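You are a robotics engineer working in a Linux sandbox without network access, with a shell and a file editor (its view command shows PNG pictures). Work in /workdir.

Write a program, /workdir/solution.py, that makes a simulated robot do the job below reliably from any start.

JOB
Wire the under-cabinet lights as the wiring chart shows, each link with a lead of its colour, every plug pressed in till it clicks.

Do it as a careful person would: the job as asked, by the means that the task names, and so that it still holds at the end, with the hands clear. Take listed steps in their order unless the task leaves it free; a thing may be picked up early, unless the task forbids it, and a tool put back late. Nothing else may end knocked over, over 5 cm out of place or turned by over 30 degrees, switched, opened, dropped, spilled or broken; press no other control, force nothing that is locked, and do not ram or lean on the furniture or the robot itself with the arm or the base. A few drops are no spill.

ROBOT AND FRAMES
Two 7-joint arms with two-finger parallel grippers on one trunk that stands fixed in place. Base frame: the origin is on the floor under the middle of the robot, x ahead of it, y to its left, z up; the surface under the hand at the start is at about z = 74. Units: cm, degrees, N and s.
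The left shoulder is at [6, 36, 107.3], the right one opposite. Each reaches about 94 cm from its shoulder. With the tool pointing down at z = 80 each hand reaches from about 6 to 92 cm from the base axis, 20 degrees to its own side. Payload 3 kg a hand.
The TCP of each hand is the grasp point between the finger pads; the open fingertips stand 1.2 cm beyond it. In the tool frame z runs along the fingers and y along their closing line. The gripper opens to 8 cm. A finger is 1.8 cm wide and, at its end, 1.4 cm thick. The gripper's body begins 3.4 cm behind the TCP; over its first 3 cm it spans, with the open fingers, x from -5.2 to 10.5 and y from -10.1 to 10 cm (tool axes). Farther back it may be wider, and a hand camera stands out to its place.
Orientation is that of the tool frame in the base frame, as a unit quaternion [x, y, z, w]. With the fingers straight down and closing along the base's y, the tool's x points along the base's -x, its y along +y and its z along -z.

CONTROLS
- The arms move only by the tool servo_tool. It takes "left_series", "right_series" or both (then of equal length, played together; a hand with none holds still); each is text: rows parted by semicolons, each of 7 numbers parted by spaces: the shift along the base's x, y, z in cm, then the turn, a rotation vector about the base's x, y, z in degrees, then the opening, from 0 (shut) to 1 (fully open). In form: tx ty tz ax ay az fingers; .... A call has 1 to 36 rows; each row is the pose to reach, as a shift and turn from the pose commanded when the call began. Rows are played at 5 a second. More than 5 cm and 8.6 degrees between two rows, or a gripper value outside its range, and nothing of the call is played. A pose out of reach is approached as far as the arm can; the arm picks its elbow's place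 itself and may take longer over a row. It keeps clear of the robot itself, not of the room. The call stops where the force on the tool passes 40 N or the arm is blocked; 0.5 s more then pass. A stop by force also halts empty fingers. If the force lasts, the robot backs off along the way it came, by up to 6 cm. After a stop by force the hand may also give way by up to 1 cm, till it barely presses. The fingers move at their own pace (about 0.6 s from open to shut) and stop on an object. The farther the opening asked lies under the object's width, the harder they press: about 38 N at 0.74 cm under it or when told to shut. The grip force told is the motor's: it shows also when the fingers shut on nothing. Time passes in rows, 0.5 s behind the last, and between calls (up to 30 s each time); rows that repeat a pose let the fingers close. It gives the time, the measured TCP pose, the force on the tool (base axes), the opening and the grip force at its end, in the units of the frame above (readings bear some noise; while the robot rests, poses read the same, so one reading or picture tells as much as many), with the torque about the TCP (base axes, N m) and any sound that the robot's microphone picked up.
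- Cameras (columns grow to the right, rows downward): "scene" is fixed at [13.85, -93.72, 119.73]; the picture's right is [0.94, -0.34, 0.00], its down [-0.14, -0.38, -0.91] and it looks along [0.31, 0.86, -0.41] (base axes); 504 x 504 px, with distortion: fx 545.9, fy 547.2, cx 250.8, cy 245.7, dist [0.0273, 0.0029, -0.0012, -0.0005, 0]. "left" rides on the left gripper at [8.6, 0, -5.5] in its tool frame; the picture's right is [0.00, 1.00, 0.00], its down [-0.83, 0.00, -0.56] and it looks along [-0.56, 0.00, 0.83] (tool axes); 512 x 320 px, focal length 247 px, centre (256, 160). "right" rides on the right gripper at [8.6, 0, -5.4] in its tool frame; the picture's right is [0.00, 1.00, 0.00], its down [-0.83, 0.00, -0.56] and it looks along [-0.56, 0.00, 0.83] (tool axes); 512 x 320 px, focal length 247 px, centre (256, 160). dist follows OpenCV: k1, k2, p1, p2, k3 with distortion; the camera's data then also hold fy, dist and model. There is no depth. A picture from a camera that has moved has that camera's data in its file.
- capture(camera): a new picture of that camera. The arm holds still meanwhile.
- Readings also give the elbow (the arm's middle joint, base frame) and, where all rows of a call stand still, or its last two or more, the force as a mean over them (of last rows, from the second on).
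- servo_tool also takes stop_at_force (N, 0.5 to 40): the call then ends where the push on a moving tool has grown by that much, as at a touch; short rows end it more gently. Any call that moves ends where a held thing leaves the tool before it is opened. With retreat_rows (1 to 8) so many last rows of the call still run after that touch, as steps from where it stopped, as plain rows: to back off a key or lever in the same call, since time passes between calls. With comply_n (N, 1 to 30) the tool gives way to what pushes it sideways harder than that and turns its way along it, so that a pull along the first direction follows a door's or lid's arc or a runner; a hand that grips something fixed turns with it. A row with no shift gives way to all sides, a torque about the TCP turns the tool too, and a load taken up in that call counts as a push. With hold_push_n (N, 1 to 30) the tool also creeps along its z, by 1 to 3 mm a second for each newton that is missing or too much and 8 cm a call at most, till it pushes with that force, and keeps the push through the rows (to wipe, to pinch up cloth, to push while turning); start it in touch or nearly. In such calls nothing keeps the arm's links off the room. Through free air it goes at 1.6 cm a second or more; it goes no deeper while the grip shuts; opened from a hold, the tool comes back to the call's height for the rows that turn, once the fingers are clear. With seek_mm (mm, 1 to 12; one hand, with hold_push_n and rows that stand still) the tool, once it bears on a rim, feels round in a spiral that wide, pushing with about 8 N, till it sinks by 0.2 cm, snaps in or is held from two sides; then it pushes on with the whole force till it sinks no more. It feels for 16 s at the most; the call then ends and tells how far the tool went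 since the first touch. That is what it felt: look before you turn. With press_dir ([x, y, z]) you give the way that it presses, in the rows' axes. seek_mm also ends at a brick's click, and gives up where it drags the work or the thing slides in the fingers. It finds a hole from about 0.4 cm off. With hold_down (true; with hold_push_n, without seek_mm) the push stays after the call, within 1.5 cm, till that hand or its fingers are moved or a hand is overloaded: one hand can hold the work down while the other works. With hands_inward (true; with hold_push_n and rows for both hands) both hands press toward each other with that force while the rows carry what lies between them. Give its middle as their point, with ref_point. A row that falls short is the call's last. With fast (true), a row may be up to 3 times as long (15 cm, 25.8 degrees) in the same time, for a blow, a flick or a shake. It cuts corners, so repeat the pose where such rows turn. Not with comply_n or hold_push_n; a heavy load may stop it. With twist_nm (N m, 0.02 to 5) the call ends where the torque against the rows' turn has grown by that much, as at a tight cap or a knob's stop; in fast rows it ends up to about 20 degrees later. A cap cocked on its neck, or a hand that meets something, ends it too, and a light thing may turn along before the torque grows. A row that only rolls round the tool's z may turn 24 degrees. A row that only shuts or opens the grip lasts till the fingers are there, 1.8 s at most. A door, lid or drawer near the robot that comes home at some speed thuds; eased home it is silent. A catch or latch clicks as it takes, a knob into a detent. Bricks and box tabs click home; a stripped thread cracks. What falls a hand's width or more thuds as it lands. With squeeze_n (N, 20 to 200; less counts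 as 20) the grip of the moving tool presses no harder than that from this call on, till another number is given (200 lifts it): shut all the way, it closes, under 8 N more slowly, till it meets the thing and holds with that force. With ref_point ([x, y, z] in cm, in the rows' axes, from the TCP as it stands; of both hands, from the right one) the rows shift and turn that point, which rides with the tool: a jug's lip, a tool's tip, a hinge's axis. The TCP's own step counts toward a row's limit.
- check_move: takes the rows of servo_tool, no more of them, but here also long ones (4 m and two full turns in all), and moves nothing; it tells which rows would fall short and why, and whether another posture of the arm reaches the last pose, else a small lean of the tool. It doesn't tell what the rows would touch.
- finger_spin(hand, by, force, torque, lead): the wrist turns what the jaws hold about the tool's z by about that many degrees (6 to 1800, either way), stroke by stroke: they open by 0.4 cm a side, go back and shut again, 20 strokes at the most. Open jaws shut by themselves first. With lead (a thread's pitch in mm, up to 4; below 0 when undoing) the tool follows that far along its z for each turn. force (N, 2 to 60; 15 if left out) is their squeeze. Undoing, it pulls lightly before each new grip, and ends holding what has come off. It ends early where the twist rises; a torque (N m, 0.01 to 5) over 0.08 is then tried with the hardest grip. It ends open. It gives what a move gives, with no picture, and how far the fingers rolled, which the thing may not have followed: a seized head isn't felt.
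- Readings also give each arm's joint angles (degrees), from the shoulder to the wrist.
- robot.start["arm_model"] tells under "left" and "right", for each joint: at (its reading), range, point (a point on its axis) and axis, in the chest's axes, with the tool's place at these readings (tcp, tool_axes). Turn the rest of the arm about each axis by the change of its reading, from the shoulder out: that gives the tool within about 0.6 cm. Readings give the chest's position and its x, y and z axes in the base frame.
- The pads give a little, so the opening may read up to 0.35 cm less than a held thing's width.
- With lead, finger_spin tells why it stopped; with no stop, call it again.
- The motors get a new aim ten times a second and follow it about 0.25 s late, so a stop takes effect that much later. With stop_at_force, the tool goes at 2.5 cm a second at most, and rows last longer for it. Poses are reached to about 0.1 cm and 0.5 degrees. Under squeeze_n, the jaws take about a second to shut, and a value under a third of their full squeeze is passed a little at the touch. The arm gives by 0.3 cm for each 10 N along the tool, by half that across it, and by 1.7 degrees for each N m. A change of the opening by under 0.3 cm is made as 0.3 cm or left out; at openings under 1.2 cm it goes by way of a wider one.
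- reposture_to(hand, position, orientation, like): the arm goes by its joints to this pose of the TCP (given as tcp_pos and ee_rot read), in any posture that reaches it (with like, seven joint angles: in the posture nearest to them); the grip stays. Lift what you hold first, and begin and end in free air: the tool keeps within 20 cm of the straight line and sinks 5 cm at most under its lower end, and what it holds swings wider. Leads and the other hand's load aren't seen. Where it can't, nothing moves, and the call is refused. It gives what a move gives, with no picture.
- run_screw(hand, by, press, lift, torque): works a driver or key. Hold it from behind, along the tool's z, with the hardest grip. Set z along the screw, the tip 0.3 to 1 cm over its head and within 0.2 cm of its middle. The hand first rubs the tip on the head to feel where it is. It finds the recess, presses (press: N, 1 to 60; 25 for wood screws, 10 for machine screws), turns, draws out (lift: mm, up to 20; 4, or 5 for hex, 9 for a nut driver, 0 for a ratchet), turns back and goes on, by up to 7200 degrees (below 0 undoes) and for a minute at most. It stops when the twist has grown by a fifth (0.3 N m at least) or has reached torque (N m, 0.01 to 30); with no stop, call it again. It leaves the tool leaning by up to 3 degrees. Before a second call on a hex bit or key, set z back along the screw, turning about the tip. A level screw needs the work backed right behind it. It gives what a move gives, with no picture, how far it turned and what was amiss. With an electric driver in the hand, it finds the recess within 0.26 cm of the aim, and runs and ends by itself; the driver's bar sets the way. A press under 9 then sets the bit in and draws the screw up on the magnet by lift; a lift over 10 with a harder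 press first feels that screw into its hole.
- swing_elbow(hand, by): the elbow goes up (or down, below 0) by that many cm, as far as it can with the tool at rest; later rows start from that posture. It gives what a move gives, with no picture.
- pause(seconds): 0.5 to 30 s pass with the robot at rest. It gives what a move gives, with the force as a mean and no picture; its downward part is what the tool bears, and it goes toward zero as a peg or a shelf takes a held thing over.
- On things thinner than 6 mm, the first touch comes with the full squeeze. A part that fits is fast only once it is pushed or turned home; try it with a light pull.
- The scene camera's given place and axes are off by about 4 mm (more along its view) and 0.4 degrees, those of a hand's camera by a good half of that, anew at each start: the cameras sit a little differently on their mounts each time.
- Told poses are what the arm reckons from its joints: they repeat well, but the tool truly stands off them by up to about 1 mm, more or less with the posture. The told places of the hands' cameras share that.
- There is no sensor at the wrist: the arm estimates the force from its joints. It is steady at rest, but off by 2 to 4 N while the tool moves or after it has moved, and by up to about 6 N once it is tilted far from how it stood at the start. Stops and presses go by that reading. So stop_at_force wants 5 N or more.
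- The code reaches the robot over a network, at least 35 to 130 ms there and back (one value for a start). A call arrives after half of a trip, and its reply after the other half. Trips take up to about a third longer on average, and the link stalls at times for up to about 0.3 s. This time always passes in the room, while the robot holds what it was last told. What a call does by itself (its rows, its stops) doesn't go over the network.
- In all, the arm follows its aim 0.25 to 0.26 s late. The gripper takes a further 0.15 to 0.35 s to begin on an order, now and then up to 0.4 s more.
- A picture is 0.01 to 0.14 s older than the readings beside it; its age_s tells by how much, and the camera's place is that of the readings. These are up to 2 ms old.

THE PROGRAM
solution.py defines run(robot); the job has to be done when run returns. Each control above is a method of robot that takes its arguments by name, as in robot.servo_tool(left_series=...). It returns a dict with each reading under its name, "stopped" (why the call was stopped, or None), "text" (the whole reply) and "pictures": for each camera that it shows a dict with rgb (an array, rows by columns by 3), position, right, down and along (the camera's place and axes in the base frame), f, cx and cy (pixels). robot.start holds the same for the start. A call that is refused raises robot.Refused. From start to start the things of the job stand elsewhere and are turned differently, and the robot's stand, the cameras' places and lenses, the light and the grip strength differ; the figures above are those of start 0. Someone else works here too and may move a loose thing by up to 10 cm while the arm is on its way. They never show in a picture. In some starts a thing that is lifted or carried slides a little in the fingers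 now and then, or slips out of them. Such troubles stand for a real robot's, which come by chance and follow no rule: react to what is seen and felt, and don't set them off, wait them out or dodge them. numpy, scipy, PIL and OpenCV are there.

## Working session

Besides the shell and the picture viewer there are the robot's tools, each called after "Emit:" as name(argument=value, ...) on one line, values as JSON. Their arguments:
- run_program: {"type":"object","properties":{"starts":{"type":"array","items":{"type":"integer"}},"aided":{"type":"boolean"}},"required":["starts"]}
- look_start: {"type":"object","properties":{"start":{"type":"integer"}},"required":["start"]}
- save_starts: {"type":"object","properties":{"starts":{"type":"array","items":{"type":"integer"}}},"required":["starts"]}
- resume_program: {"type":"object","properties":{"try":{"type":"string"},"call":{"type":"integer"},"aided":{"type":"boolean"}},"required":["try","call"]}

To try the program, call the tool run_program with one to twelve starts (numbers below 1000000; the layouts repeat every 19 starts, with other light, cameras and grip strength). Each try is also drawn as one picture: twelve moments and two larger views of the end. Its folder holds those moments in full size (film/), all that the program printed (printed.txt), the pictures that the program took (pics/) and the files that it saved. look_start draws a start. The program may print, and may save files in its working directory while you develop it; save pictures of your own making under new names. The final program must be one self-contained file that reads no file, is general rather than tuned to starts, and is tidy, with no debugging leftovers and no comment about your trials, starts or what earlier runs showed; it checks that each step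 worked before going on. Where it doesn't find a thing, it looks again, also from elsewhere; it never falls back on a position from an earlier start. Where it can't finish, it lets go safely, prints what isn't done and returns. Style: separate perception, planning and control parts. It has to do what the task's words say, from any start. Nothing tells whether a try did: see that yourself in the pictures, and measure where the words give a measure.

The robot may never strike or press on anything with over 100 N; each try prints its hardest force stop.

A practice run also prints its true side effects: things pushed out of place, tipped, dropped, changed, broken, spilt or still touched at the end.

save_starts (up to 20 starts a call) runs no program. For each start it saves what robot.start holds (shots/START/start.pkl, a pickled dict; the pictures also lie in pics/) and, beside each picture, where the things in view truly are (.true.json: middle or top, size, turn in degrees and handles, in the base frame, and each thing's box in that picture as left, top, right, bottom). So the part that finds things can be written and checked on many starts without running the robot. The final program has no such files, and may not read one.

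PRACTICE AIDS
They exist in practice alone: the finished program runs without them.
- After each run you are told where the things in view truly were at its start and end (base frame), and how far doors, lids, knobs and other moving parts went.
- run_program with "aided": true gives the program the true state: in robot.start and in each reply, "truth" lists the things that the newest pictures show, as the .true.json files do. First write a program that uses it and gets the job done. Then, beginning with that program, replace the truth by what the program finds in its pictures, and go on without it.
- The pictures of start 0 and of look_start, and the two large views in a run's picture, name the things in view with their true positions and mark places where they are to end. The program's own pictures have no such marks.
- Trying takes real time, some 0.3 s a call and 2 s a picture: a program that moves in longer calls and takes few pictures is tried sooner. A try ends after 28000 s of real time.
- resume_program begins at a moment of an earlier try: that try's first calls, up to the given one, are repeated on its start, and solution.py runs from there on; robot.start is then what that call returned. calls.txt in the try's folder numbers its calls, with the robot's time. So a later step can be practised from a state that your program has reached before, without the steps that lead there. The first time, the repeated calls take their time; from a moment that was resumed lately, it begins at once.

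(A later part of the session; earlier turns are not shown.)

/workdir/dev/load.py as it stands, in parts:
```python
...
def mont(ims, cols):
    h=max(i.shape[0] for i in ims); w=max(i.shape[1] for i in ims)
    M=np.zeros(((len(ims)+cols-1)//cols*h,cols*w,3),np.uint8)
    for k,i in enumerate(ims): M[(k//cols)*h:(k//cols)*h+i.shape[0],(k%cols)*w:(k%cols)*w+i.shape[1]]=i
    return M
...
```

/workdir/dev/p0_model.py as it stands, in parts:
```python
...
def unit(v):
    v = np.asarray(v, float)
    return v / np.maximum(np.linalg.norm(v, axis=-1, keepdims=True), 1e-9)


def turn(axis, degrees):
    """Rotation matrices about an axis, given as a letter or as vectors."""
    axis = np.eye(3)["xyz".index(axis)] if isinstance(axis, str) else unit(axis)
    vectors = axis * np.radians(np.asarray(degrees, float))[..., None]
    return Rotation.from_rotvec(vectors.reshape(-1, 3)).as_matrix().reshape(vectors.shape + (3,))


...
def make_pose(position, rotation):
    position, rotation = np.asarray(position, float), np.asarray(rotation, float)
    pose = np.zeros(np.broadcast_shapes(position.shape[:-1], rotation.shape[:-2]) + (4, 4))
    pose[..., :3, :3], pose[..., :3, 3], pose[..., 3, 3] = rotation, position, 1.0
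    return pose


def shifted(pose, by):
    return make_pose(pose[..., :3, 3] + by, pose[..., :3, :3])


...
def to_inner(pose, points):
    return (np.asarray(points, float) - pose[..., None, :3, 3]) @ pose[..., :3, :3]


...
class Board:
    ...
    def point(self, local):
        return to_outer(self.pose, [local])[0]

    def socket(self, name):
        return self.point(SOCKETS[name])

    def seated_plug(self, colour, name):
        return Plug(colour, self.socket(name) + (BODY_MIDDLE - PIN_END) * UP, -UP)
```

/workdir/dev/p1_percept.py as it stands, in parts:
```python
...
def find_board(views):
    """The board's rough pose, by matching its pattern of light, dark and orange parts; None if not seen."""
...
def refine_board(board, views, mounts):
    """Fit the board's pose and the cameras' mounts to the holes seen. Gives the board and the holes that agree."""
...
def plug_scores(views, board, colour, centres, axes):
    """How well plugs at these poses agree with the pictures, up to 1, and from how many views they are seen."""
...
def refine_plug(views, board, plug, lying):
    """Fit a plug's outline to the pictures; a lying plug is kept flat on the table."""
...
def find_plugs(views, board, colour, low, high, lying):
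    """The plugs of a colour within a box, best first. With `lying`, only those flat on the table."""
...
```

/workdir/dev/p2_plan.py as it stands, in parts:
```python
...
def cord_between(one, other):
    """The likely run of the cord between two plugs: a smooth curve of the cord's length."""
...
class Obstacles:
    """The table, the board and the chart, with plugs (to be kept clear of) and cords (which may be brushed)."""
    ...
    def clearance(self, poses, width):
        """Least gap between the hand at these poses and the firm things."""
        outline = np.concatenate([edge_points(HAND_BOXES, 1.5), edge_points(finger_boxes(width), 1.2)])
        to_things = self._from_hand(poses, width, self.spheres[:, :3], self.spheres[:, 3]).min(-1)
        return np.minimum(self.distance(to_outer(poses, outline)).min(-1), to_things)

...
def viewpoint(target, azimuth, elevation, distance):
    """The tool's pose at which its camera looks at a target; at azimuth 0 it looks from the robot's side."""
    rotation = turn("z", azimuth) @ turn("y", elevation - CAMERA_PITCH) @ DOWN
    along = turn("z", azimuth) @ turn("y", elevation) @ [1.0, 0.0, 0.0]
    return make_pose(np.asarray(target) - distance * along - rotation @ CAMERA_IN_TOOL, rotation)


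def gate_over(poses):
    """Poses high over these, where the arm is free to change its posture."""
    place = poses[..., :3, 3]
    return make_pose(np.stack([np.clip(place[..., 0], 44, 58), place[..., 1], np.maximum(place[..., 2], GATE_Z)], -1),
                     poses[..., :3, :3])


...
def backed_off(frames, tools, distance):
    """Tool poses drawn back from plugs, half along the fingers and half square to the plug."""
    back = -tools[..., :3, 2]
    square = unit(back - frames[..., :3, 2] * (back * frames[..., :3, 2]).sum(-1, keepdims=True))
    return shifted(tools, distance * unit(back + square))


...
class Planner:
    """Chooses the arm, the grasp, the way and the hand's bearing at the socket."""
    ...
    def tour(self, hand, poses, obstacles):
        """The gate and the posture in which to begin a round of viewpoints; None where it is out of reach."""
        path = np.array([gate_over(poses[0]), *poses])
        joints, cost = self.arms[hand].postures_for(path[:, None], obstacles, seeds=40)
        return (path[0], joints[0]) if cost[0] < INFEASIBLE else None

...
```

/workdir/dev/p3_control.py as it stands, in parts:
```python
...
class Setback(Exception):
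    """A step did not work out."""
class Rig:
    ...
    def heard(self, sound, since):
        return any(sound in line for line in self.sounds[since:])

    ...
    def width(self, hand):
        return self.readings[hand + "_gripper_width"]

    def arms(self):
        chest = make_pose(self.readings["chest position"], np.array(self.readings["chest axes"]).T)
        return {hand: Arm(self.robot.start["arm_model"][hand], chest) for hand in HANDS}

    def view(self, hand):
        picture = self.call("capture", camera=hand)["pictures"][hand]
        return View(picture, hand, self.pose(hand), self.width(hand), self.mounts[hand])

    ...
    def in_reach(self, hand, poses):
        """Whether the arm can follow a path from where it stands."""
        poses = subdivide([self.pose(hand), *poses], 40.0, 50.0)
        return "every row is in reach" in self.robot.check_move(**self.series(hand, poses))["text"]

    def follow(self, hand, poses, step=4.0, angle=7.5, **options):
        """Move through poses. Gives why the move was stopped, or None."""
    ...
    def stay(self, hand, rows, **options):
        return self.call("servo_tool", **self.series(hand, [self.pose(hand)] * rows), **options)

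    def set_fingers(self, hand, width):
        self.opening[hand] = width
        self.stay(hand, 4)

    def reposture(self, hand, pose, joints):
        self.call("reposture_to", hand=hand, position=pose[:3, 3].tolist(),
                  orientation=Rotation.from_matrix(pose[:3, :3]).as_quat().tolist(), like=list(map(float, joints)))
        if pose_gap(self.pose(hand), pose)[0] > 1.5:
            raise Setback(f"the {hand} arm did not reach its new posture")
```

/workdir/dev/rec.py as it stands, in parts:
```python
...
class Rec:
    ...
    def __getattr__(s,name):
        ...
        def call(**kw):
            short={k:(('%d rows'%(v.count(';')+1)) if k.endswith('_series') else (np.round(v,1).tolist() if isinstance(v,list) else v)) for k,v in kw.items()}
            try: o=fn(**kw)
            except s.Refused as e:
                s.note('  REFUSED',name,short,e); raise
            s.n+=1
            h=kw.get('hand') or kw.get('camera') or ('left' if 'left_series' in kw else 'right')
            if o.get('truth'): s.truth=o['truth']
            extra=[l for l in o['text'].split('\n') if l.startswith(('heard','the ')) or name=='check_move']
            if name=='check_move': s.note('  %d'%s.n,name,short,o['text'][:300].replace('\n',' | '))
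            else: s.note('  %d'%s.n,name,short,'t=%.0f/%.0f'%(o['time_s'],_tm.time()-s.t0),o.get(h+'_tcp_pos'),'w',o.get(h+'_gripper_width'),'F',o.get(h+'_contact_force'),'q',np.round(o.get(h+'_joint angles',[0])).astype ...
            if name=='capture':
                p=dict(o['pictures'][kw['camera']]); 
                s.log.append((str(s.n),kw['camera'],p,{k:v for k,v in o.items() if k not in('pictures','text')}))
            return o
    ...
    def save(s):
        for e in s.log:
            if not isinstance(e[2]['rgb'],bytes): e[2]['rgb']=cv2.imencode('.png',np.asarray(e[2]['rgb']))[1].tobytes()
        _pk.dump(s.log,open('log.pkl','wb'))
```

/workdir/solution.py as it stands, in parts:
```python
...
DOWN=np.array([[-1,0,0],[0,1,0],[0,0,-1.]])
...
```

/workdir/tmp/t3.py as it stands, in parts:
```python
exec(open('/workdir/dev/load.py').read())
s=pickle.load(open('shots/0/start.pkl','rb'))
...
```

```bash
cd /workdir; cat > dev/p4_job.py <<'E'
# ======================================================================================================
# The job
# ======================================================================================================

def note(*words):
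    pass


class Wiring:
    """Finds the board and the leads, and plugs one lead after the other in."""

    def __init__(self, robot):
        self.rig = Rig(robot)
        self.planner = Planner(self.rig.arms())
        self.board = None
        self.loose = []         # plugs last seen lying on the table
        self.seated = {}        # socket -> plug
        self.parked = set()

    # ------------------------------------------------------------------------------------ getting about

    def obstacles(self, without=None, cords=()):
        plugs = [plug for plug in self.loose if without is None or np.linalg.norm(plug.centre - without.centre) > 1.2]
        arches = [cord_between(self.seated[a], self.seated[b]) for _, a, b in LINKS if {a, b} <= set(self.seated)]
        return Obstacles(self.board, plugs + list(self.seated.values()), arches + list(cords))

    def rise(self, hand):
        """Up to where the arm may swing freely."""
        pose = self.rig.pose(hand)
        if pose[2, 3] < GATE_Z - 3:
            self.rig.follow(hand, [shifted(pose, max(0.0, CARRY_Z - pose[2, 3]) * UP), gate_over(pose)])
        if self.rig.pose(hand)[2, 3] < CARRY_Z - 1:
            raise Setback(f"the {hand} hand cannot rise")

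    def park(self, hand):
        if hand not in self.parked:
            self.rise(hand)
            place = make_pose([32.0, 62.0 * SIDE[hand], GATE_Z + 6], turn("z", 45 * SIDE[hand]) @ DOWN)
            self.rig.reposture(hand, place, [-45.0, -25.0, 0.0, 140.0, 0.0, 60.0, 0.0])
            self.parked.add(hand)

    def enter(self, hand, gate, joints):
        """Bring a hand to a gate in a posture, with the other one out of its way."""
        self.park(HANDS[1 - HANDS.index(hand)])
        self.rise(hand)
        self.parked.discard(hand)
        self.rig.reposture(hand, gate, joints)

    def look(self, hand, poses):
        """Pictures from those of the viewpoints that are in reach."""
        obstacles = self.obstacles()
        poses = [pose for pose in poses if obstacles.clearance(pose[None], FULL_WIDTH)[0] > 1.5]
        self.rig.opening[hand] = FULL_WIDTH
        views = []
        while poses:
            for count in range(len(poses), 0, -1):
                entry = self.planner.tour(hand, poses[:count], obstacles)
                if entry:
                    self.enter(hand, *entry)
                    for pose in poses[:count]:
                        if self.rig.follow(hand, [pose]) is None:
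                            views.append(self.rig.view(hand))
                    break
            poses = poses[count:]
        return views

    # ------------------------------------------------------------------------------------ finding things

    def locate_board(self):
        self.park("left")
        views = []
        for y in (0.0, -22.0, 22.0):
            self.rise("right")
            self.rig.go("right", [make_pose([42.0, y, GATE_Z], turn("y", -10) @ DOWN)])
            views.append(self.rig.view("right"))
            self.board = find_board(views)
            if self.board:
                break
        else:
            raise Setback("the board is not to be seen")
        at, views = self.board.point, []
        for hand, middle, end in (("right", -14.0, -27.0), ("left", 4.0, 15.0)):
            side = SIDE[hand]
            views += self.look(hand, [viewpoint(at((7, middle, 4)), -35 * side, 60, 22),
                                      viewpoint(at((8, middle + 4 * side, 4)), 0, 80, 23),
                                      viewpoint(at((7, end, 4)), 35 * side, 62, 21)] + self.table_viewpoints(hand))
        self.board, holes = refine_board(self.board, views, self.rig.mounts)
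        note("board", self.board.place, len(holes), sorted(set(holes)), self.rig.mounts)
        if len(set(holes)) < 5:
            raise Setback("the sockets are not where the board's shape puts them")
        return views

    def table_viewpoints(self, hand):
        return [viewpoint(self.board.point((-13, y * SIDE[hand], 0)), 0, 76, 34) for y in (33, 11)]

    def find_loose(self, views):
        middle = self.board.place
        low, high = (middle[0] - 36, middle[1] - 52, 0), (middle[0] - 0.5, middle[1] + 52, 0)
        self.loose = [plug for colour in COLOURS for plug in find_plugs(views, self.board, colour, low, high, True)
                      if plug.score > 0.66]
        note("loose", [(p.colour, p.centre[:2].round(1).tolist(), round(p.score, 2)) for p in self.loose])

    def partner(self, plug):
        """The other plug of a lying lead: the one that lies most nearly beside this one."""
        def oddness(other):
            gap = other.centre - plug.centre
            return abs(np.linalg.norm(gap) - 4.5) + abs(gap @ plug.axis) + 4 * np.linalg.norm(other.axis - plug.axis)
        others = [other for other in self.loose if other.colour == plug.colour and other is not plug]
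        best = min(others, key=oddness, default=None)
        return best if best is not None and oddness(best) < 6 else None

    def find_tethered(self, hand, colour, socket):
        """The free plug of the lead whose other plug sits in this socket."""
        seated = self.seated[socket]
        target = self.board.socket(socket) + self.board.pose[:3, :3] @ [-6.0, 0.0, -2.5]
        views = self.look(hand, [viewpoint(target, azimuth, elevation, distance) for azimuth, elevation, distance in
                                 ((-50, 52, 23), (0, 45, 22), (50, 52, 23), (0, 80, 26))])
        low, high = target - [12, 15, 1.6], target + [12, 15, 7]
        plugs = [plug for plug in find_plugs(views, self.board, colour, low, high, False)
                 if all(np.linalg.norm(plug.centre - known.centre) > 1.5 for known in self.loose + list(self.seated.values()))]
        note("tethered", [(to_inner(self.board.pose, [p.centre])[0].round(1) - SOCKETS[socket], p.axis.round(2), round(p.score, 2)) for p in plugs])
        if not plugs:
            raise Setback(f"the free {colour} plug is not to be seen")
        return plugs[0], views

    # ------------------------------------------------------------------------------------ handling a plug

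    def fetch(self, transfers, plug, views):
        """Grasp a plug in the first way that the arm can follow, and bring it over its socket."""
        rig = self.rig
        for transfer in transfers[:6]:
            hand = transfer.hand
            rig.opening[hand] = FULL_WIDTH
            self.enter(hand, transfer.gate, transfer.joints)
            if rig.in_reach(hand, [transfer.hover, transfer.frame @ transfer.grip, *transfer.carry]):
                break
        else:
            raise Setback(f"no way is found to bring the {plug.colour} plug to its socket")
        note("transfer", hand, round(transfer.cost, 2), "slant", round(np.degrees(np.arctan2(-transfer.grip[0, 2], transfer.grip[2, 2]))),
             "offset", transfer.grip[0, 3], "grasp z", transfer.hover[:3, 2].round(2), "end z", transfer.carry[-1][:3, 2].round(2))
        rig.go(hand, [transfer.hover])
        views = views + [rig.view(hand)]
        seen = refine_plug(views, self.board, plug, plug.lying)
        note("hover", seen.centre - plug.centre, seen.axis - plug.axis, seen.score, plug_scores(views[-1:], self.board, plug.colour, seen.centre, seen.axis))
        note_truth(seen)
        if seen.score < 0.55:
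            raise Setback(f"the {plug.colour} plug is no longer where it was")
        closing = unit(transfer.frame[:3, 1] - seen.axis * (transfer.frame[:3, 1] @ seen.axis))
        frame = make_pose(seen.at(0), np.c_[np.cross(closing, seen.axis), closing, seen.axis])
        grasp = frame @ transfer.grip
        rig.opening[hand] = APPROACH_WIDTH
        rig.go(hand, [backed_off(frame, grasp, 6.0), backed_off(frame, grasp, 2.5)], step=2.0)
        dev_view(rig, hand)
        rig.follow(hand, [grasp], step=0.5, stop_at_force=8)
        dev_view(rig, hand)
        rig.set_fingers(hand, 0.0)
        dev_view(rig, hand)
        if not 1.0 < rig.width(hand) < 1.75:
            raise Setback(f"the fingers missed the {plug.colour} plug")
        rig.go(hand, [shifted(rig.pose(hand), 2.0 * UP), *transfer.carry[1:]], step=2.5)
        dev_view(rig, hand)
        return transfer

    def press_home(self, hand, grip):
        """Feel for the socket under the held plug and press the plug in till it clicks."""
        rig, since = self.rig, len(self.rig.sounds)
        over = rig.pose(hand)
        outward = (over @ np.linalg.inv(grip))[:3, 0]
        for offset in (0.0, 0.6, -0.6):
            rig.go(hand, [shifted(over, offset * outward)], step=1.0)
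            rig.stay(hand, 3, hold_push_n=25, seek_mm=6, press_dir=[0, 0, -1])
            note("seek", offset, (rig.pose(hand)[:3, 3] - over[:3, 3]).round(2), "radial", round((rig.pose(hand)[:3, 3] - over[:3, 3]) @ outward, 2), rig.heard("snap", since))
            if rig.heard("snap", since):
                return
            tip = (rig.pose(hand) @ np.linalg.inv(grip))[:3, 3]
            if over[2, 3] - rig.pose(hand)[2, 3] > LIFT_OVER_SOCKET + 0.3:
                pose = rig.pose(hand)
                rows = []
                for angle in (4, 8, 12, 16, 12, 8, 4, 0, -4, -8, -12, -16):
                    rotation = turn(pose[:3, 1], angle)
                    rows.append(make_pose(tip + rotation @ (pose[:3, 3] - tip), rotation @ pose[:3, :3]))
                rig.follow(hand, rows, angle=2.0, hold_push_n=20, press_dir=[0, 0, -1])
                note("wiggle", rig.heard("snap", since))
                if rig.heard("snap", since):
                    return
            rig.go(hand, [shifted(rig.pose(hand), 1.5 * UP), over], step=1.0)
        raise Setback("the plug does not go home")

    def let_go(self, hand, grip):
        rig = self.rig
        rig.set_fingers(hand, RELEASE_WIDTH)
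        pose = rig.pose(hand)
        frame = pose @ np.linalg.inv(grip)
        rig.follow(hand, [backed_off(frame, pose, 2.0), backed_off(frame, pose, 6.0)], step=1.5, stop_at_force=12)

    def plug_in(self, transfers, plug, views, socket):
        transfer = self.fetch(transfers, plug, views)
        self.press_home(transfer.hand, transfer.grip)
        self.seated[socket] = self.board.seated_plug(plug.colour, socket)
        self.let_go(transfer.hand, transfer.grip)
        return transfer.hand

    # ------------------------------------------------------------------------------------ the links

    def wire(self, colour, first, second):
        note("=====", colour, first, second)
        options = []
        plugs = [plug for plug in self.loose if plug.colour == colour and self.partner(plug)]
        for plug in sorted(plugs, key=lambda plug: np.linalg.norm(plug.centre - self.board.socket(first)))[:2]:
            obstacles = self.obstacles(without=plug)
            side = self.partner(plug).centre - plug.centre
            transfers = self.planner.transfers(plug, self.board.socket(first), obstacles, obstacles, side)
            if transfers:
                options.append((transfers[0].cost, plug, transfers))
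        if not options:
            raise Setback(f"no {colour} lead can be taken")
        _, plug, transfers = min(options, key=lambda option: option[0])
        pair = (plug, self.partner(plug))
        self.loose = [other for other in self.loose if all(other is not one for one in pair)]
        hand = self.plug_in(transfers, plug, [], first)
        plug, views = self.find_tethered(hand, colour, first)
        note_truth(plug)
        cord = cord_between(self.seated[first], plug)[:-2]
        transfers = self.planner.transfers(plug, self.board.socket(second), self.obstacles(cords=[cord]), self.obstacles())
        self.plug_in(transfers, plug, views, second)

    def work(self):
        views = self.locate_board()
        self.find_loose(views)
        for link in LINKS:
            try:
                self.wire(*link)
            except Setback as setback:
                print(link, setback)
                note("SETBACK", setback)
                for hand in HANDS:
                    if hand not in self.parked:
                        self.rig.set_fingers(hand, 3.0)
        for hand in HANDS:
            self.park(hand)


def run(robot):
    Wiring(robot).work()
E
cat > dev/hook.py <<'E'
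_run=run
def run(robot):
    global note,note_truth,dev_view
    np.set_printoptions(precision=2,suppress=True,linewidth=250)
    rec=Rec(robot); note=rec.note
    def note_truth(p):
        T=[t for t in (rec.truth or []) if 'plug' in t['name']]
        if T:
            t=min(T,key=lambda t:np.linalg.norm(p.at(2.4)-t['centre']))
            note('truth',t['name'],t['centre'],'yaw',t.get('yaw'),'tilt',t.get('tilt'),'| err',p.at(2.4)-t['centre'],'mine az %.0f tilt %.0f'%(np.degrees(np.arctan2(p.axis[1],p.axis[0])),np.degrees(np.arccos(-p.axis[2]))))
    def dev_view(rig,h): rig.view(h)
    try: _run(rec)
    except Exception:
        import traceback; note(traceback.format_exc()); print(traceback.format_exc()[-600:])
    finally: rec.save()
E
cat > dev/build.py <<'E'
import sys,glob
s=''.join(open(f).read() for f in sorted(glob.glob('/workdir/dev/p[0-9]_*.py')))
if 'final' not in sys.argv:
    s+='\n'+open('/workdir/dev/rec.py').read()+open('/workdir/dev/hook.py').read()
    for a in sys.argv[1:]: s+='\n'+(open(a).read() if a.endswith('.py') else a)+'\n'
open('/workdir/solution.py','w').write(s); compile(s,'solution.py','exec'); print(len(s.split('\n')),'lines')
E
python dev/build.py
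```

```text
1222 lines
```

Emit:
run_program(starts=[0], aided=true)

```text
start 0: the program ran to its end; ended at 6 s after 4 calls; force stops 0; side effects: none; picture: runs/008_start0/film.png
truly, at the start (base frame, cm): black link lead middle [31.7, 18.5, 74.3]; black barrel plug middle [37.2, 25.3, 74.6], turned -54.0 degrees; black barrel plug middle [39.8, 21.6, 74.6], turned -54.0 degrees; red link lead middle [30.0, 6.7, 74.3]; red barrel plug middle [38.6, 7.8, 74.6], turned -97.0 degrees; red barrel plug middle [38.1, 3.4, 74.6], turned -97.0 degrees; white link lead middle [31.4, -2.5, 74.3]; white barrel plug middle [39.8, -5.0, 74.6], turned -121.0 degrees; white barrel plug middle [37.5, -8.8, 74.6], turned -121.0 degrees; white link lead middle [35.5, -18.9, 74.3]; white barrel plug middle [44.0, -16.8, 74.6], turned -91.0 degrees; white barrel plug middle [43.9, -21.3, 74.6], turned -91.0 degrees; white link lead middle [34.2, -43.2, 74.3]; white barrel plug middle [43.0, -42.8, 74.6], turned -102.0 degrees; white barrel plug middle [42.0, -47.2, 74.6], turned -102.0 degrees; blue link lead middle [38.9, -32.1, 74.3]
truly, at the end (base frame, cm): black link lead middle [31.7, 18.5, 74.3]; black barrel plug middle [37.2, 25.3, 74.6], turned -54.0 degrees; black barrel plug middle [39.8, 21.6, 74.6], turned -54.0 degrees; red link lead middle [30.0, 6.7, 74.3]; red barrel plug middle [38.6, 7.8, 74.6], turned -97.0 degrees; red barrel plug middle [38.1, 3.4, 74.6], turned -97.0 degrees; white link lead middle [31.4, -2.5, 74.3]; white barrel plug middle [39.8, -5.0, 74.6], turned -121.0 degrees; white barrel plug middle [37.5, -8.8, 74.6], turned -121.0 degrees; white link lead middle [35.5, -18.9, 74.3]; white barrel plug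 middle [44.0, -16.8, 74.6], turned -91.0 degrees; white barrel plug middle [43.9, -21.3, 74.6], turned -91.0 degrees; white link lead middle [34.2, -43.2, 74.3]; white barrel plug middle [43.0, -42.8, 74.6], turned -102.0 degrees; white barrel plug middle [42.0, -47.2, 74.6], turned -102.0 degrees; blue link lead middle [38.9, -32.1, 74.3]
.call("capture", camera=hand)["pictures"][hand]
              ~~~~~~~~~^^^^^^^^^^^^^^^^^^^^^^^^
  File "solution.py", line 863, in call
    reply = getattr(self.robot, control)(**arguments)
  File "solution.py", line 1197, in call
    else: s.note('  %d'%s.n,name,short,'t=%.0f/%.0f'%(o['time_s'],_tm.time()-s.t0),o.get(h+'_tcp_pos'),'w',o.get(h+'_gripper_width'),'F',o.get(h+'_contact_force'),'q',np.round(o.get(h+'_joint angles',[0])).astype(int).tolist(),'STOP '+o['stopped'] if o.get('stopped') else '',*extra)
                                                      ~^^^^^^^^^^
KeyError: 'time_s'
```

```bash
cd /workdir; python - <<'E'
s=open('dev/rec.py').read()
s=s.replace("s.n+=1\n","s.n+=1; s.st.update({k:v for k,v in o.items() if k not in('pictures','text','truth')})\n").replace("s.n=0","s.n=0; s.st={k:v for k,v in robot.start.items() if k not in('pictures','text','arm_model')}")
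s=s.replace("            else: s.note('  %d'","            elif name=='capture': s.note('  %d'%s.n,name,h,'#%d'%len(s.log))\n            else: s.note('  %d'")
s=s.replace("{k:v for k,v in o.items() if k not in('pictures','text')}))","dict(s.st,truth=o.get('truth'))))")
open('dev/rec.py','w').write(s)
E
cat >> dev/load.py <<'E'
def loadlog(run):
    L=pickle.load(open(f'/workdir/runs/{run}/log.pkl','rb'))
    for e in L:
        if isinstance(e[2]['rgb'],bytes): e[2]['rgb']=cv2.imdecode(np.frombuffer(e[2]['rgb'],'u1'),1)
    return L
E
cat > dev/vv.py <<'E'
exec(open('/workdir/dev/load.py').read())
L=loadlog(sys.argv[1]); idx=[i for i in eval(sys.argv[2]) if i<len(L)]; sc=float(sys.argv[4]) if len(sys.argv)>4 else 1
ims=[]
for i in idx:
    im=L[i][2]['rgb'][:,:,::-1]
    im=np.ascontiguousarray(im if L[i][1]=='scene' else im[::-1,::-1]); im=cv2.resize(im,None,fx=sc,fy=sc,interpolation=cv2.INTER_AREA if sc<1 else cv2.INTER_CUBIC)
    cv2.putText(im,f'#{i} {L[i][1][0]} c{L[i][0]}',(4,im.shape[0]-6),0,0.5,(0,255,255),1); ims.append(im)
cv2.imwrite('/workdir/tmp/v.png',mont(ims,int(sys.argv[3]) if len(sys.argv)>3 else 4)); print(len(L))
E
python dev/build.py
```

```text
1223 lines
```

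Emit:
run_program(starts=[0], aided=true)

```text
start 0: the program ran to its end; ended at 561 s after 294 calls; force stops 1, the hardest at 44 N; side effects: none; picture: runs/009_start0/film.png
truly, at the start (base frame, cm): black link lead middle [31.7, 18.5, 74.3]; black barrel plug middle [37.2, 25.3, 74.6], turned -54.0 degrees; black barrel plug middle [39.8, 21.6, 74.6], turned -54.0 degrees; red link lead middle [30.0, 6.7, 74.3]; red barrel plug middle [38.6, 7.8, 74.6], turned -97.0 degrees; red barrel plug middle [38.1, 3.4, 74.6], turned -97.0 degrees; white link lead middle [31.4, -2.5, 74.3]; white barrel plug middle [39.8, -5.0, 74.6], turned -121.0 degrees; white barrel plug middle [37.5, -8.8, 74.6], turned -121.0 degrees; white link lead middle [35.5, -18.9, 74.3]; white barrel plug middle [44.0, -16.8, 74.6], turned -91.0 degrees; white barrel plug middle [43.9, -21.3, 74.6], turned -91.0 degrees; white link lead middle [34.2, -43.2, 74.3]; white barrel plug middle [43.0, -42.8, 74.6], turned -102.0 degrees; white barrel plug middle [42.0, -47.2, 74.6], turned -102.0 degrees; blue link lead middle [38.9, -32.1, 74.3]
truly, at the end (base frame, cm): black link lead middle [55.7, 14.8, 87.4]; black barrel plug middle [54.0, 18.4, 80.3], turned 130.0 degrees; black barrel plug middle [54.0, 11.3, 79.9], turned 70.0 degrees; red link lead middle [54.8, 0.0, 88.0]; red barrel plug middle [54.0, -3.2, 79.9], turned 70.0 degrees; red barrel plug middle [54.0, 4.7, 79.9], turned 40.0 degrees; white link lead middle [59.3, -5.9, 86.6]; white barrel plug middle [61.8, -1.9, 79.8], turned 39.0 degrees; white barrel plug middle [54.0, -7.4, 79.9], turned 41.0 degrees; white link lead middle [59.3, -8.4, 81.0]; white barrel plug middle [53.8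, -11.7, 79.9], turned 125.0 degrees; white barrel plug middle [55.6, -10.2, 79.2], turned 165.0 degrees; white link lead middle [53.3, -19.5, 87.2]; white barrel plug middle [53.9, -15.8, 79.8], turned 150.0 degrees; white barrel plug middle [54.0, -24.2, 79.3], turned 102.0 degrees; blue link lead middle [54.6, -44.4, 83.1]
('white', 'hub 2', 'range IN') the left hand did not arrive: stopped in row 10 (left hand): the force on the tool passed its limit at 44 N (the readings are from after the stop); the commanded pose is now the measured one
('blue', 'corner IN', 'range OUT') reposture_to was refused: it found no way there; nothing moved
```

```bash
cd /workdir; cut -c1-260 runs/009_start0/trace.txt | head -120
```

```text
  1 servo_tool {'left_series': '4 rows'} t=1/1 [58.0, 12.71, 105.93] w 8.01 F [-0.3, 0.3, -1.1] q [19, 4, 5, 115, 0, 61, 24] 
  2 reposture_to {'hand': 'left', 'position': [32.0, 62.0, 112.0], 'orientation': [-0.4, 0.9, 0.0, 0.0], 'like': [-45.0, -25.0, 0.0, 140.0, 0.0, 60.0, 0.0]} t=4/3 [31.97, 62.01, 111.99] w 8.01 F [0.3, -0.4, -0.5] q [-46, -34, 0, 144, 0, 70, 0] 
  3 servo_tool {'right_series': '9 rows'} t=6/5 [41.97, 0.02, 106.01] w 8.01 F [0.4, -1.9, -1.5] q [15, -11, 31, 133, -3, 50, 48] 
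  4 capture right #0
  5 reposture_to {'hand': 'right', 'position': [53.9, -24.4, 106.0], 'orientation': [-0.3, 1.0, -0.0, -0.0], 'like': [-52.7, -15.3, 63.5, 126.7, 13.2, 64.5, -31.7]} t=9/8 [53.88, -24.44, 106.02] w 8.01 F [0.6, 0.1, -0.1] q [-49, -14, 60, 127, 12, 64, -30] 
  6 servo_tool {'right_series': '4 rows'} t=11/9 [53.92, -24.32, 90.97] w 8.01 F [0.5, -0.8, 0.2] q [-46, 14, 59, 135, -20, 43, -6] 
  7 capture right #1
  8 servo_tool {'right_series': '6 rows'} t=13/11 [58.87, -26.83, 92.26] w 8.01 F [-0.1, 0.8, 1.2] q [-33, 31, 46, 108, -17, 76, 22] 
  9 capture right #2
  10 servo_tool {'right_series': '6 rows'} t=14/13 [54.59, -34.78, 90.17] w 8.01 F [0.7, -0.4, -0.4] q [-46, 10, 46, 137, -6, 41, 39] 
  11 capture right #3
  12 servo_tool {'right_series': '6 rows'} t=16/14 [34.24, -41.74, 98.94] w 8.01 F [0.3, 1.1, -0.5] q [-43, -34, 34, 157, 12, 72, -23] 
  13 capture right #4
  14 servo_tool {'right_series': '6 rows'} t=18/16 [34.16, -19.77, 98.89] w 8.01 F [-0.4, -0.7, 0.2] q [-27, -34, 51, 150, 31, 77, 0] 
  15 capture right #5
  16 servo_tool {'right_series': '5 rows'} t=20/18 [44.08, -19.88, 106.02] w 8.01 F [-0.8, 1.0, -0.9] q [-38, -19, 54, 129, 19, 84, 6] 
  17 reposture_to {'hand': 'right', 'position': [32.0, -62.0, 112.0], 'orientation': [0.4, 0.9, 0.0, 0.0], 'like': [-45.0, -25.0, 0.0, 140.0, 0.0, 60.0, 0.0]} t=23/20 [32.05, -61.91, 111.97] w 8.01 F [-0.7, 0.0, -0.3] q [-46, -34, 1, 144, 1, 70, 0] 
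  18 reposture_to {'hand': 'left', 'position': [53.9, -3.2, 106.0], 'orientation': [0.3, 1.0, 0.0, -0.0], 'like': [-78.9, -49.0, 95.6, 96.1, 47.7, 85.4, -24.7]} t=26/22 [53.89, -3.17, 105.97] w 8.01 F [-0.1, 0.0, 0.8] q [-79, -48, 97, 96, 46, 84, -24] 
  19 servo_tool {'left_series': '4 rows'} t=28/24 [53.96, -3.16, 91.07] w 8.01 F [-0.4, 0.0, 0.0] q [-82, -56, 108, 104, 56, 71, -29] 
  20 capture left #6
  21 servo_tool {'left_series': '6 rows'} t=29/25 [58.73, -0.88, 92.18] w 8.01 F [0.6, -0.7, 0.8] q [-107, -61, 114, 79, 58, 99, 5] 
  22 capture left #7
  23 servo_tool {'left_series': '6 rows'} t=31/27 [54.77, 5.17, 90.23] w 8.01 F [-0.3, -0.2, 0.5] q [-82, -59, 101, 114, 67, 74, 26] 
  24 capture left #8
  25 servo_tool {'left_series': '8 rows'} t=34/29 [34.17, 24.19, 98.85] w 8.01 F [0.4, -0.5, 0.2] q [-47, -53, 62, 151, 42, 89, -19] 
  26 capture left #9
  27 servo_tool {'left_series': '6 rows'} t=36/31 [34.17, 2.19, 98.93] w 8.01 F [-0.3, 0.8, 1.0] q [-47, -52, 80, 130, 55, 93, 6] 
  28 capture left #10
board [49.99 -9.09 74.   -0.06] 25 ['corner IN', 'dimmer IN', 'dimmer OUT', 'nook IN', 'range IN', 'range OUT', 'sink IN'] {'left': array([ 0.1 ,  0.02, -0.04, -0.36,  0.05,  0.04]), 'right': array([ 0.02,  0.04,  0.09, -0.06,  0.08,  0.  ])}
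loose [('white', [37.4, -8.9], 0.97), ('white', [42.1, -47.2], 0.97), ('white', [39.7, -5.1], 0.96), ('white', [43.0, -42.8], 0.96), ('white', [43.9, -21.3], 0.91), ('white', [44.0, -16.8], 0.89), ('white', [42.6, -42.8], 0.77), ('white', [43.0, -21.3], 0.76),
===== white hub 2 range IN
  29 servo_tool {'left_series': '5 rows'} t=48/50 [43.98, 2.18, 106.03] w 8.01 F [-0.3, -0.7, 0.4] q [-67, -46, 85, 110, 48, 100, 6] 
  30 reposture_to {'hand': 'left', 'position': [44.0, -16.8, 106.0], 'orientation': [0.0, 1.0, -0.0, 0.3], 'like': [-52.4, -36.9, 102.7, 112.8, 14.0, 39.8, 49.5]} t=50/52 [43.94, -16.83, 106.02] w 8.01 F [-0.2, 2.0, 1.0] q [-52, -38, 102, 113, 15, 40, 49] 
  31 check_move {'left_series': '13 rows'} every row is in reach
transfer left 2.26 slant -58 offset -0.93 grasp z [ 0.53 -0.   -0.85] end z [ 0.65  0.55 -0.53]
  32 servo_tool {'left_series': '6 rows'} t=52/53 [40.75, -16.77, 84.18] w 8.01 F [-1.5, 1.3, 1.2] q [-64, -52, 126, 118, 28, 19, 52] 
  33 capture left #11
hover [ 0.12 -0.07  0.  ] [-0.   -0.01  0.  ] 0.873186848068098 (np.float64(0.873186848068098), np.float64(1.0))
truth white barrel plug [44.0, -16.8, 74.6] yaw -91.0 tilt 90 | err [-0.01 -0.11  0.05] mine az -1 tilt 90
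  34 servo_tool {'left_series': '4 rows'} t=54/55 [42.56, -16.88, 77.98] w 2.77 F [-0.9, 1.0, 1.9] q [-72, -58, 134, 114, 29, 14, 52] 
  35 capture left #12
  36 servo_tool {'left_series': '6 rows', 'stop_at_force': 8} t=56/57 [43.31, -16.93, 75.6] w 2.77 F [-1.4, 0.8, 1.9] q [-75, -61, 136, 111, 29, 12, 52] 
  37 capture left #13
  38 servo_tool {'left_series': '4 rows'} t=57/59 [43.31, -16.91, 75.58] w 1.23 F [-1.4, 1.2, 1.7] q [-76, -61, 136, 111, 29, 12, 51] 
  39 capture left #14
  40 servo_tool {'left_series': '32 rows'} t=64/77 [46.93, -12.44, 96.06] w 1.23 F [0.0, -0.8, 1.0] q [-74, -43, 129, 102, -27, 62, -58] 
  41 servo_tool {'left_series': '11 rows'} t=67/85 [53.23, -12.14, 82.46] w 1.23 F [-0.5, -0.2, 1.7] q [-87, -62, 136, 90, -22, 54, -62] 
  42 capture left #15
  43 servo_tool {'left_series': '1 rows'} t=68/87 [53.2, -12.15, 82.47] w 1.23 F [-0.2, -0.4, 1.5] q [-87, -61, 136, 90, -22, 54, -62] 
  44 servo_tool {'left_series': '3 rows', 'hold_push_n': 25, 'seek_mm': 6, 'press_dir': [0, 0, -1]} t=73/99 [53.11, -12.28, 80.43] w 1.23 F [-0.1, 0.2, 2.5] q [-88, -65, 136, 88, -21, 56, -61] STOP stopped in row 3 (left hand): it sank and bears again, or is h
seek 0.0 [-0.12 -0.14 -2.03] radial -0.18 True
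  45 servo_tool {'left_series': '4 rows'} t=75/101 [53.11, -12.28, 80.43] w 2.13 F [-0.4, 0.1, 2.1] q [-88, -65, 136, 88, -21, 56, -61] 
  46 servo_tool {'left_series': '5 rows', 'stop_at_force': 12} t=78/103 [48.7, -16.03, 81.96] w 2.13 F [-0.1, 2.1, 0.2] q [-84, -64, 136, 85, -20, 62, -61] 
  47 servo_tool {'left_series': '7 rows'} t=80/104 [48.73, -16.07, 106.01] w 8.01 F [-0.2, 0.8, 0.9] q [-77, -44, 127, 86, -26, 75, -74] 
  48 reposture_to {'hand': 'left', 'position': [44.5, -7.6, 106.0], 'orientation': [0.4, 0.9, -0.0, 0.0], 'like': [-55.2, -47.7, 86.4, 112.1, 51.4, 74.6, -34.7]} t=82/106 [44.5, -7.6, 106.0] w 8.01 F [-0.5, -0.3, -0.4] q [-55, -45, 87, 112, 49, 73, -33] 
  49 servo_tool {'left_series': '5 rows'} t=84/107 [44.49, -7.6, 89.11] w 8.01 F [-1.0, 0.6, 0.1] q [-64, -52, 107, 118, 63, 57, -40] 
  50 capture left #16
  51 servo_tool {'left_series': '7 rows'} t=86/109 [41.78, -11.63, 87.87] w 8.01 F [-0.7, -0.2, 0.9] q [-56, -64, 105, 117, 68, 56, 16] 
  52 capture left #17
  53 servo_tool {'left_series': '7 rows'} t=88/111 [44.48, -15.62, 89.12] w 8.01 F [-0.6, 0.1, 0.5] q [-67, -68, 103, 100, 66, 73, 69] 
  54 capture left #18
  55 servo_tool {'left_series': '8 rows'} t=90/113 [48.93, -11.62, 93.11] w 8.01 F [-0.3, -0.2, 0.2] q [-93, -57, 115, 83, 60, 97, 16] 
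  56 capture left #19
tethered [(array([-5.45,  5.42, -2.8 ]), array([-0.48, -0.46, -0.74]), 0.97)]
truth white barrel plug [48.5, -6.1, 75.7] yaw 98.0 tilt 48 | err [-0.04 -0.05 -0.06] mine az -136 tilt 42
  57 servo_tool {'left_series': '4 rows'} t=96/122 [49.01, -11.62, 105.96] w 8.01 F [0.0, -0.3, -0.4] q [-94, -50, 110, 74, 55, 108, 22] 
  58 reposture_to {'hand': 'left', 'position': [44.0, -4.9, 106.0], 'orientation': [1.0, 0.2, 0.1, 0.2], 'like': [1.5, -7.6, 44.7, 132.8, 16.0, 33.9, -123.7]} t=100/125 [44.02, -4.95, 105.94] w 8.01 F [-0.2, 0.8, 1.2] q [2, -7, 44, 133, 16, 34, -124] 
  59 check_move {'left_series': '9 rows'} every row is in reach
transfer left 1.64 slant -42 offset -0.9 grasp z [ 0.18 -0.29 -0.94] end z [ 0.43  0.51 -0.74]
  60 servo_tool {'left_series': '6 rows'} t=102/127 [43.11, -4.85, 84.18] w 8.01 F [-1.2, 0.7, 1.7] q [24, 23, 18, 137, -29, 2, -90] 
  61 capture left #20
hover [ 0.03  0.01 -0.01] [-0.  0. -0.] 0.9334045583625514 (np.float64(0.7683563349149278), np.float64(1.0))
truth white barrel plug [48.5, -6.1, 75.7] yaw 98.0 tilt 48 | err [-0.01 -0.03 -0.07] mine az -136 tilt 42
  62 servo_tool {'left_series': '4 rows'} t=104/130 [46.75, -5.67, 78.75] w 2.77 F [-1.1, 1.4, 1.0] q [28, 34, 11, 129, -32, -1, -90] 
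  63 capture left #21
  64 servo_tool {'left_series': '5 rows', 'stop_at_force': 8} t=106/134 [48.08, -5.85, 76.67] w 2.77 F [-0.8, 0.9, 0.9] q [28, 38, 11, 125, -32, -1, -91] 
  65 capture left #22
  66 servo_tool {'left_series': '4 rows'} t=108/138 [48.1, -5.83, 76.81] w 1.23 F [0.2, 1.4, 3.0] q [28, 38, 11, 125, -32, -1, -91] 
  67 capture left #23
  68 servo_tool {'left_series': '14 rows'} t=110/147 [54.95, -11.14, 84.9] w 0.0 F [1.3, 0.5, 1.7] q [46, 38, 1, 98, -34, 45, -72] STOP stopped in row 10 (left hand): the force on the tool passed its limit at 44 N (the readings are from after the stop); the co
SETBACK the left hand did not arrive: stopped in row 10 (left hand): the force on the tool passed its limit at 44 N (the readings are from after the stop); the commanded pose is now the measured one
  69 servo_tool {'left_series': '4 rows'} t=112/151 [54.89, -11.07, 84.84] w 3.0 F [-0.6, 2.1, -0.1] q [46, 38, 1, 98, -34, 45, -71] 
===== white hub 1 sink IN
  70 servo_tool {'left_series': '6 rows'} t=116/161 [54.81, -11.01, 105.95] w 3.0 F [-0.5, 0.5, 0.2] q [44, 22, 6, 93, -27, 65, -82] 
  71 reposture_to {'hand': 'left', 'position': [32.0, 62.0, 112.0], 'orientation': [-0.4, 0.9, 0.0, 0.0], 'like': [-45.0, -25.0, 0.0, 140.0, 0.0, 60.0, 0.0]} t=120/164 [31.96, 62.03, 112.0] w 3.0 F [0.4, 0.5, -0.4] q [-46, -34, 0, 144, 0, 70, -1] 
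  72 reposture_to {'hand': 'right', 'position': [44.0, -6.6, 106.0], 'orientation': [0.9, -0.2, 0.4, 0.1], 'like': [-28.1, -49.7, 75.2, 144.4, -1.3, 37.5, -102.0]} t=123/167 [43.95, -6.62, 106.04] w 8.01 F [-1.1, -1.7, 2.1] q [-27, -47, 74, 144, -6, 38, -99] 
  73 check_move {'right_series': '13 rows'} right hand would fall short: row 10, 11, 12, 13 (row 10: joint 7 at its end (1 is at the shoulder); short by 0.1 cm and 15.0 degrees; another posture of the arm reaches the last pose)
  74 reposture_to {'hand': 'right', 'position': [32.0, -62.0, 112.0], 'orientation': [0.4, 0.9, 0.0, 0.0], 'like': [-45.0, -25.0, 0.0, 140.0, 0.0, 60.0, 0.0]} t=126/170 [31.96, -62.07, 111.97] w 8.01 F [-0.6, -0.2, -0.2] q [-46, -34, 1, 144, 0, 70, 0] 
  75 reposture_to {'hand': 'left', 'position': [44.0, -6.6, 106.0], 'orientation': [0.9, -0.2, 0.4, 0.1], 'like': [-4.1, -5.8, 45.7, 134.9, -89.9, 5.5, -80.0]} t=129/173 [43.98, -6.65, 105.94] w 3.0 F [-0.9, 2.0, 1.1] q [-2, -5, 44, 135, -91, 6, -79] 
  76 check_move {'left_series': '13 rows'} every row is in reach
transfer left 2.26 slant 40 offset 0.93 grasp z [ 0.66 -0.39 -0.64] end z [ 0.41 -0.49 -0.77]
  77 servo_tool {'left_series': '7 rows'} t=132/174 [33.4, -6.53, 83.81] w 8.01 F [-0.7, 1.2, 1.1] q [8, 25, 50, 143, -133, 44, -37] 
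  78 capture left #24
hover [0.18 0.03 0.  ] [0.01 0.01 0.  ] 0.9900312162123805 (np.float64(0.9900312162123805), np.float64(1.0))
truth white barrel plug [37.5, -8.8, 74.6] yaw -120.0 tilt 90 | err [ 0.03 -0.07  0.05] mine az -30 tilt 90
  79 servo_tool {'left_series': '4 rows'} t=133/176 [36.09, -8.0, 77.78] w 2.77 F [-1.3, 1.3, 2.1] q [12, 39, 44, 136, -140, 50, -38] 
  80 capture left #25
  81 servo_tool {'left_series': '5 rows', 'stop_at_force': 8} t=135/178 [36.94, -8.47, 75.62] w 2.77 F [-1.1, 2.0, 2.7] q [13, 43, 41, 133, -142, 51, -38] 
  82 capture left #26
  83 servo_tool {'left_series': '4 rows'} t=137/181 [36.94, -8.47, 75.62] w 1.23 F [-1.1, 2.1, 2.7] q [13, 43, 41, 133, -142, 51, -38] 
  84 capture left #27
  85 servo_tool {'left_series': '30 rows'} t=143/195 [45.98, -7.04, 96.01] w 1.23 F [-1.3, 1.1, 1.0] q [-20, 24, 59, 129, -104, 10, 61] 
  86 servo_tool {'left_series': '13 rows'} t=146/203 [53.23, -6.68, 82.47] w 1.23 F [-1.9, 1.4, 1.0] q [-13, 53, 50, 113, -125, 16, 82] 
  87 capture left #28
  88 servo_tool {'left_series': '1 rows'} t=147/205 [53.21, -6.68, 82.48] w 1.23 F [-1.8, 1.3, 0.9] q [-13, 53, 50, 113, -125, 16, 82] 
  89 servo_tool {'left_series': '3 rows', 'hold_push_n': 25, 'seek_mm': 6, 'press_dir': [0, 0, -1]} t=153/218 [53.21, -6.7, 80.4] w 1.23 F [0.2, 1.0, 2.1] q [-14, 58, 51, 112, -133, 19, 86] STOP stopped in row 3 (left hand): it sank and bears again, or is held
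seek 0.0 [-0.02 -0.02 -2.07] radial 0.0 True
  90 servo_tool {'left_series': '4 rows'} t=154/220 [53.21, -6.71, 80.4] w 2.13 F [0.0, 1.2, 1.3] q [-14, 58, 51, 112, -133, 19, 86] 
  91 servo_tool {'left_series': '5 rows', 'stop_at_force': 12} t=157/222 [49.67, -2.51, 82.74] w 2.13 F [-1.0, 0.1, 0.6] q [-23, 52, 56, 123, -137, 20, 91] 
  92 servo_tool {'left_series': '7 rows'} t=160/223 [49.71, -2.53, 106.01] w 7.95 F [-1.0, 0.5, 1.3] q [-56, 22, 92, 136, -62, 9, 37] 
  93 reposture_to {'hand': 'left', 'position': [44.5, -3.5, 106.0], 'orientation': [0.4, 0.9, -0.0, 0.0], 'like': [-50.8, -44.3, 82.3, 118.7, 48.4, 71.6, -37.2]} t=163/226 [44.52, -3.5, 106.02] w 7.95 F [-0.2, 0.0, -0.2] q [-50, -41, 83, 119, 46, 70, -36] 
  94 servo_tool {'left_series': '5 rows'} t=164/227 [44.53, -3.31, 89.08] w 7.95 F [-0.8, -1.0, -0.3] q [-64, -46, 107, 126, 61, 52, -44] 
  95 capture left #29
  96 servo_tool {'left_series': '7 rows'} t=166/229 [41.74, -7.58, 87.8] w 7.95 F [-0.3, 2.2, 1.0] q [-54, -59, 105, 124, 66, 51, 13] 
  97 capture left #30
  98 servo_tool {'left_series': '7 rows'} t=168/231 [44.46, -11.38, 89.23] w 7.95 F [-0.2, 0.0, -0.3] q [-64, -65, 103, 108, 65, 69, 65] 
  99 capture left #31
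  100 servo_tool {'left_series': '8 rows'} t=170/233 [48.98, -7.41, 93.07] w 7.95 F [-0.5, -1.2, 0.7] q [-91, -52, 114, 92, 56, 93, 12] 
  101 capture left #32
tethered [(array([-6.25, -4.85, -2.9 ]), array([-0.47,  0.52, -0.71]), 0.99), (array([-2.45, -8.35,  0.9 ]), array([ 0.66, -0.54,  0.52]), 0.52)]
```

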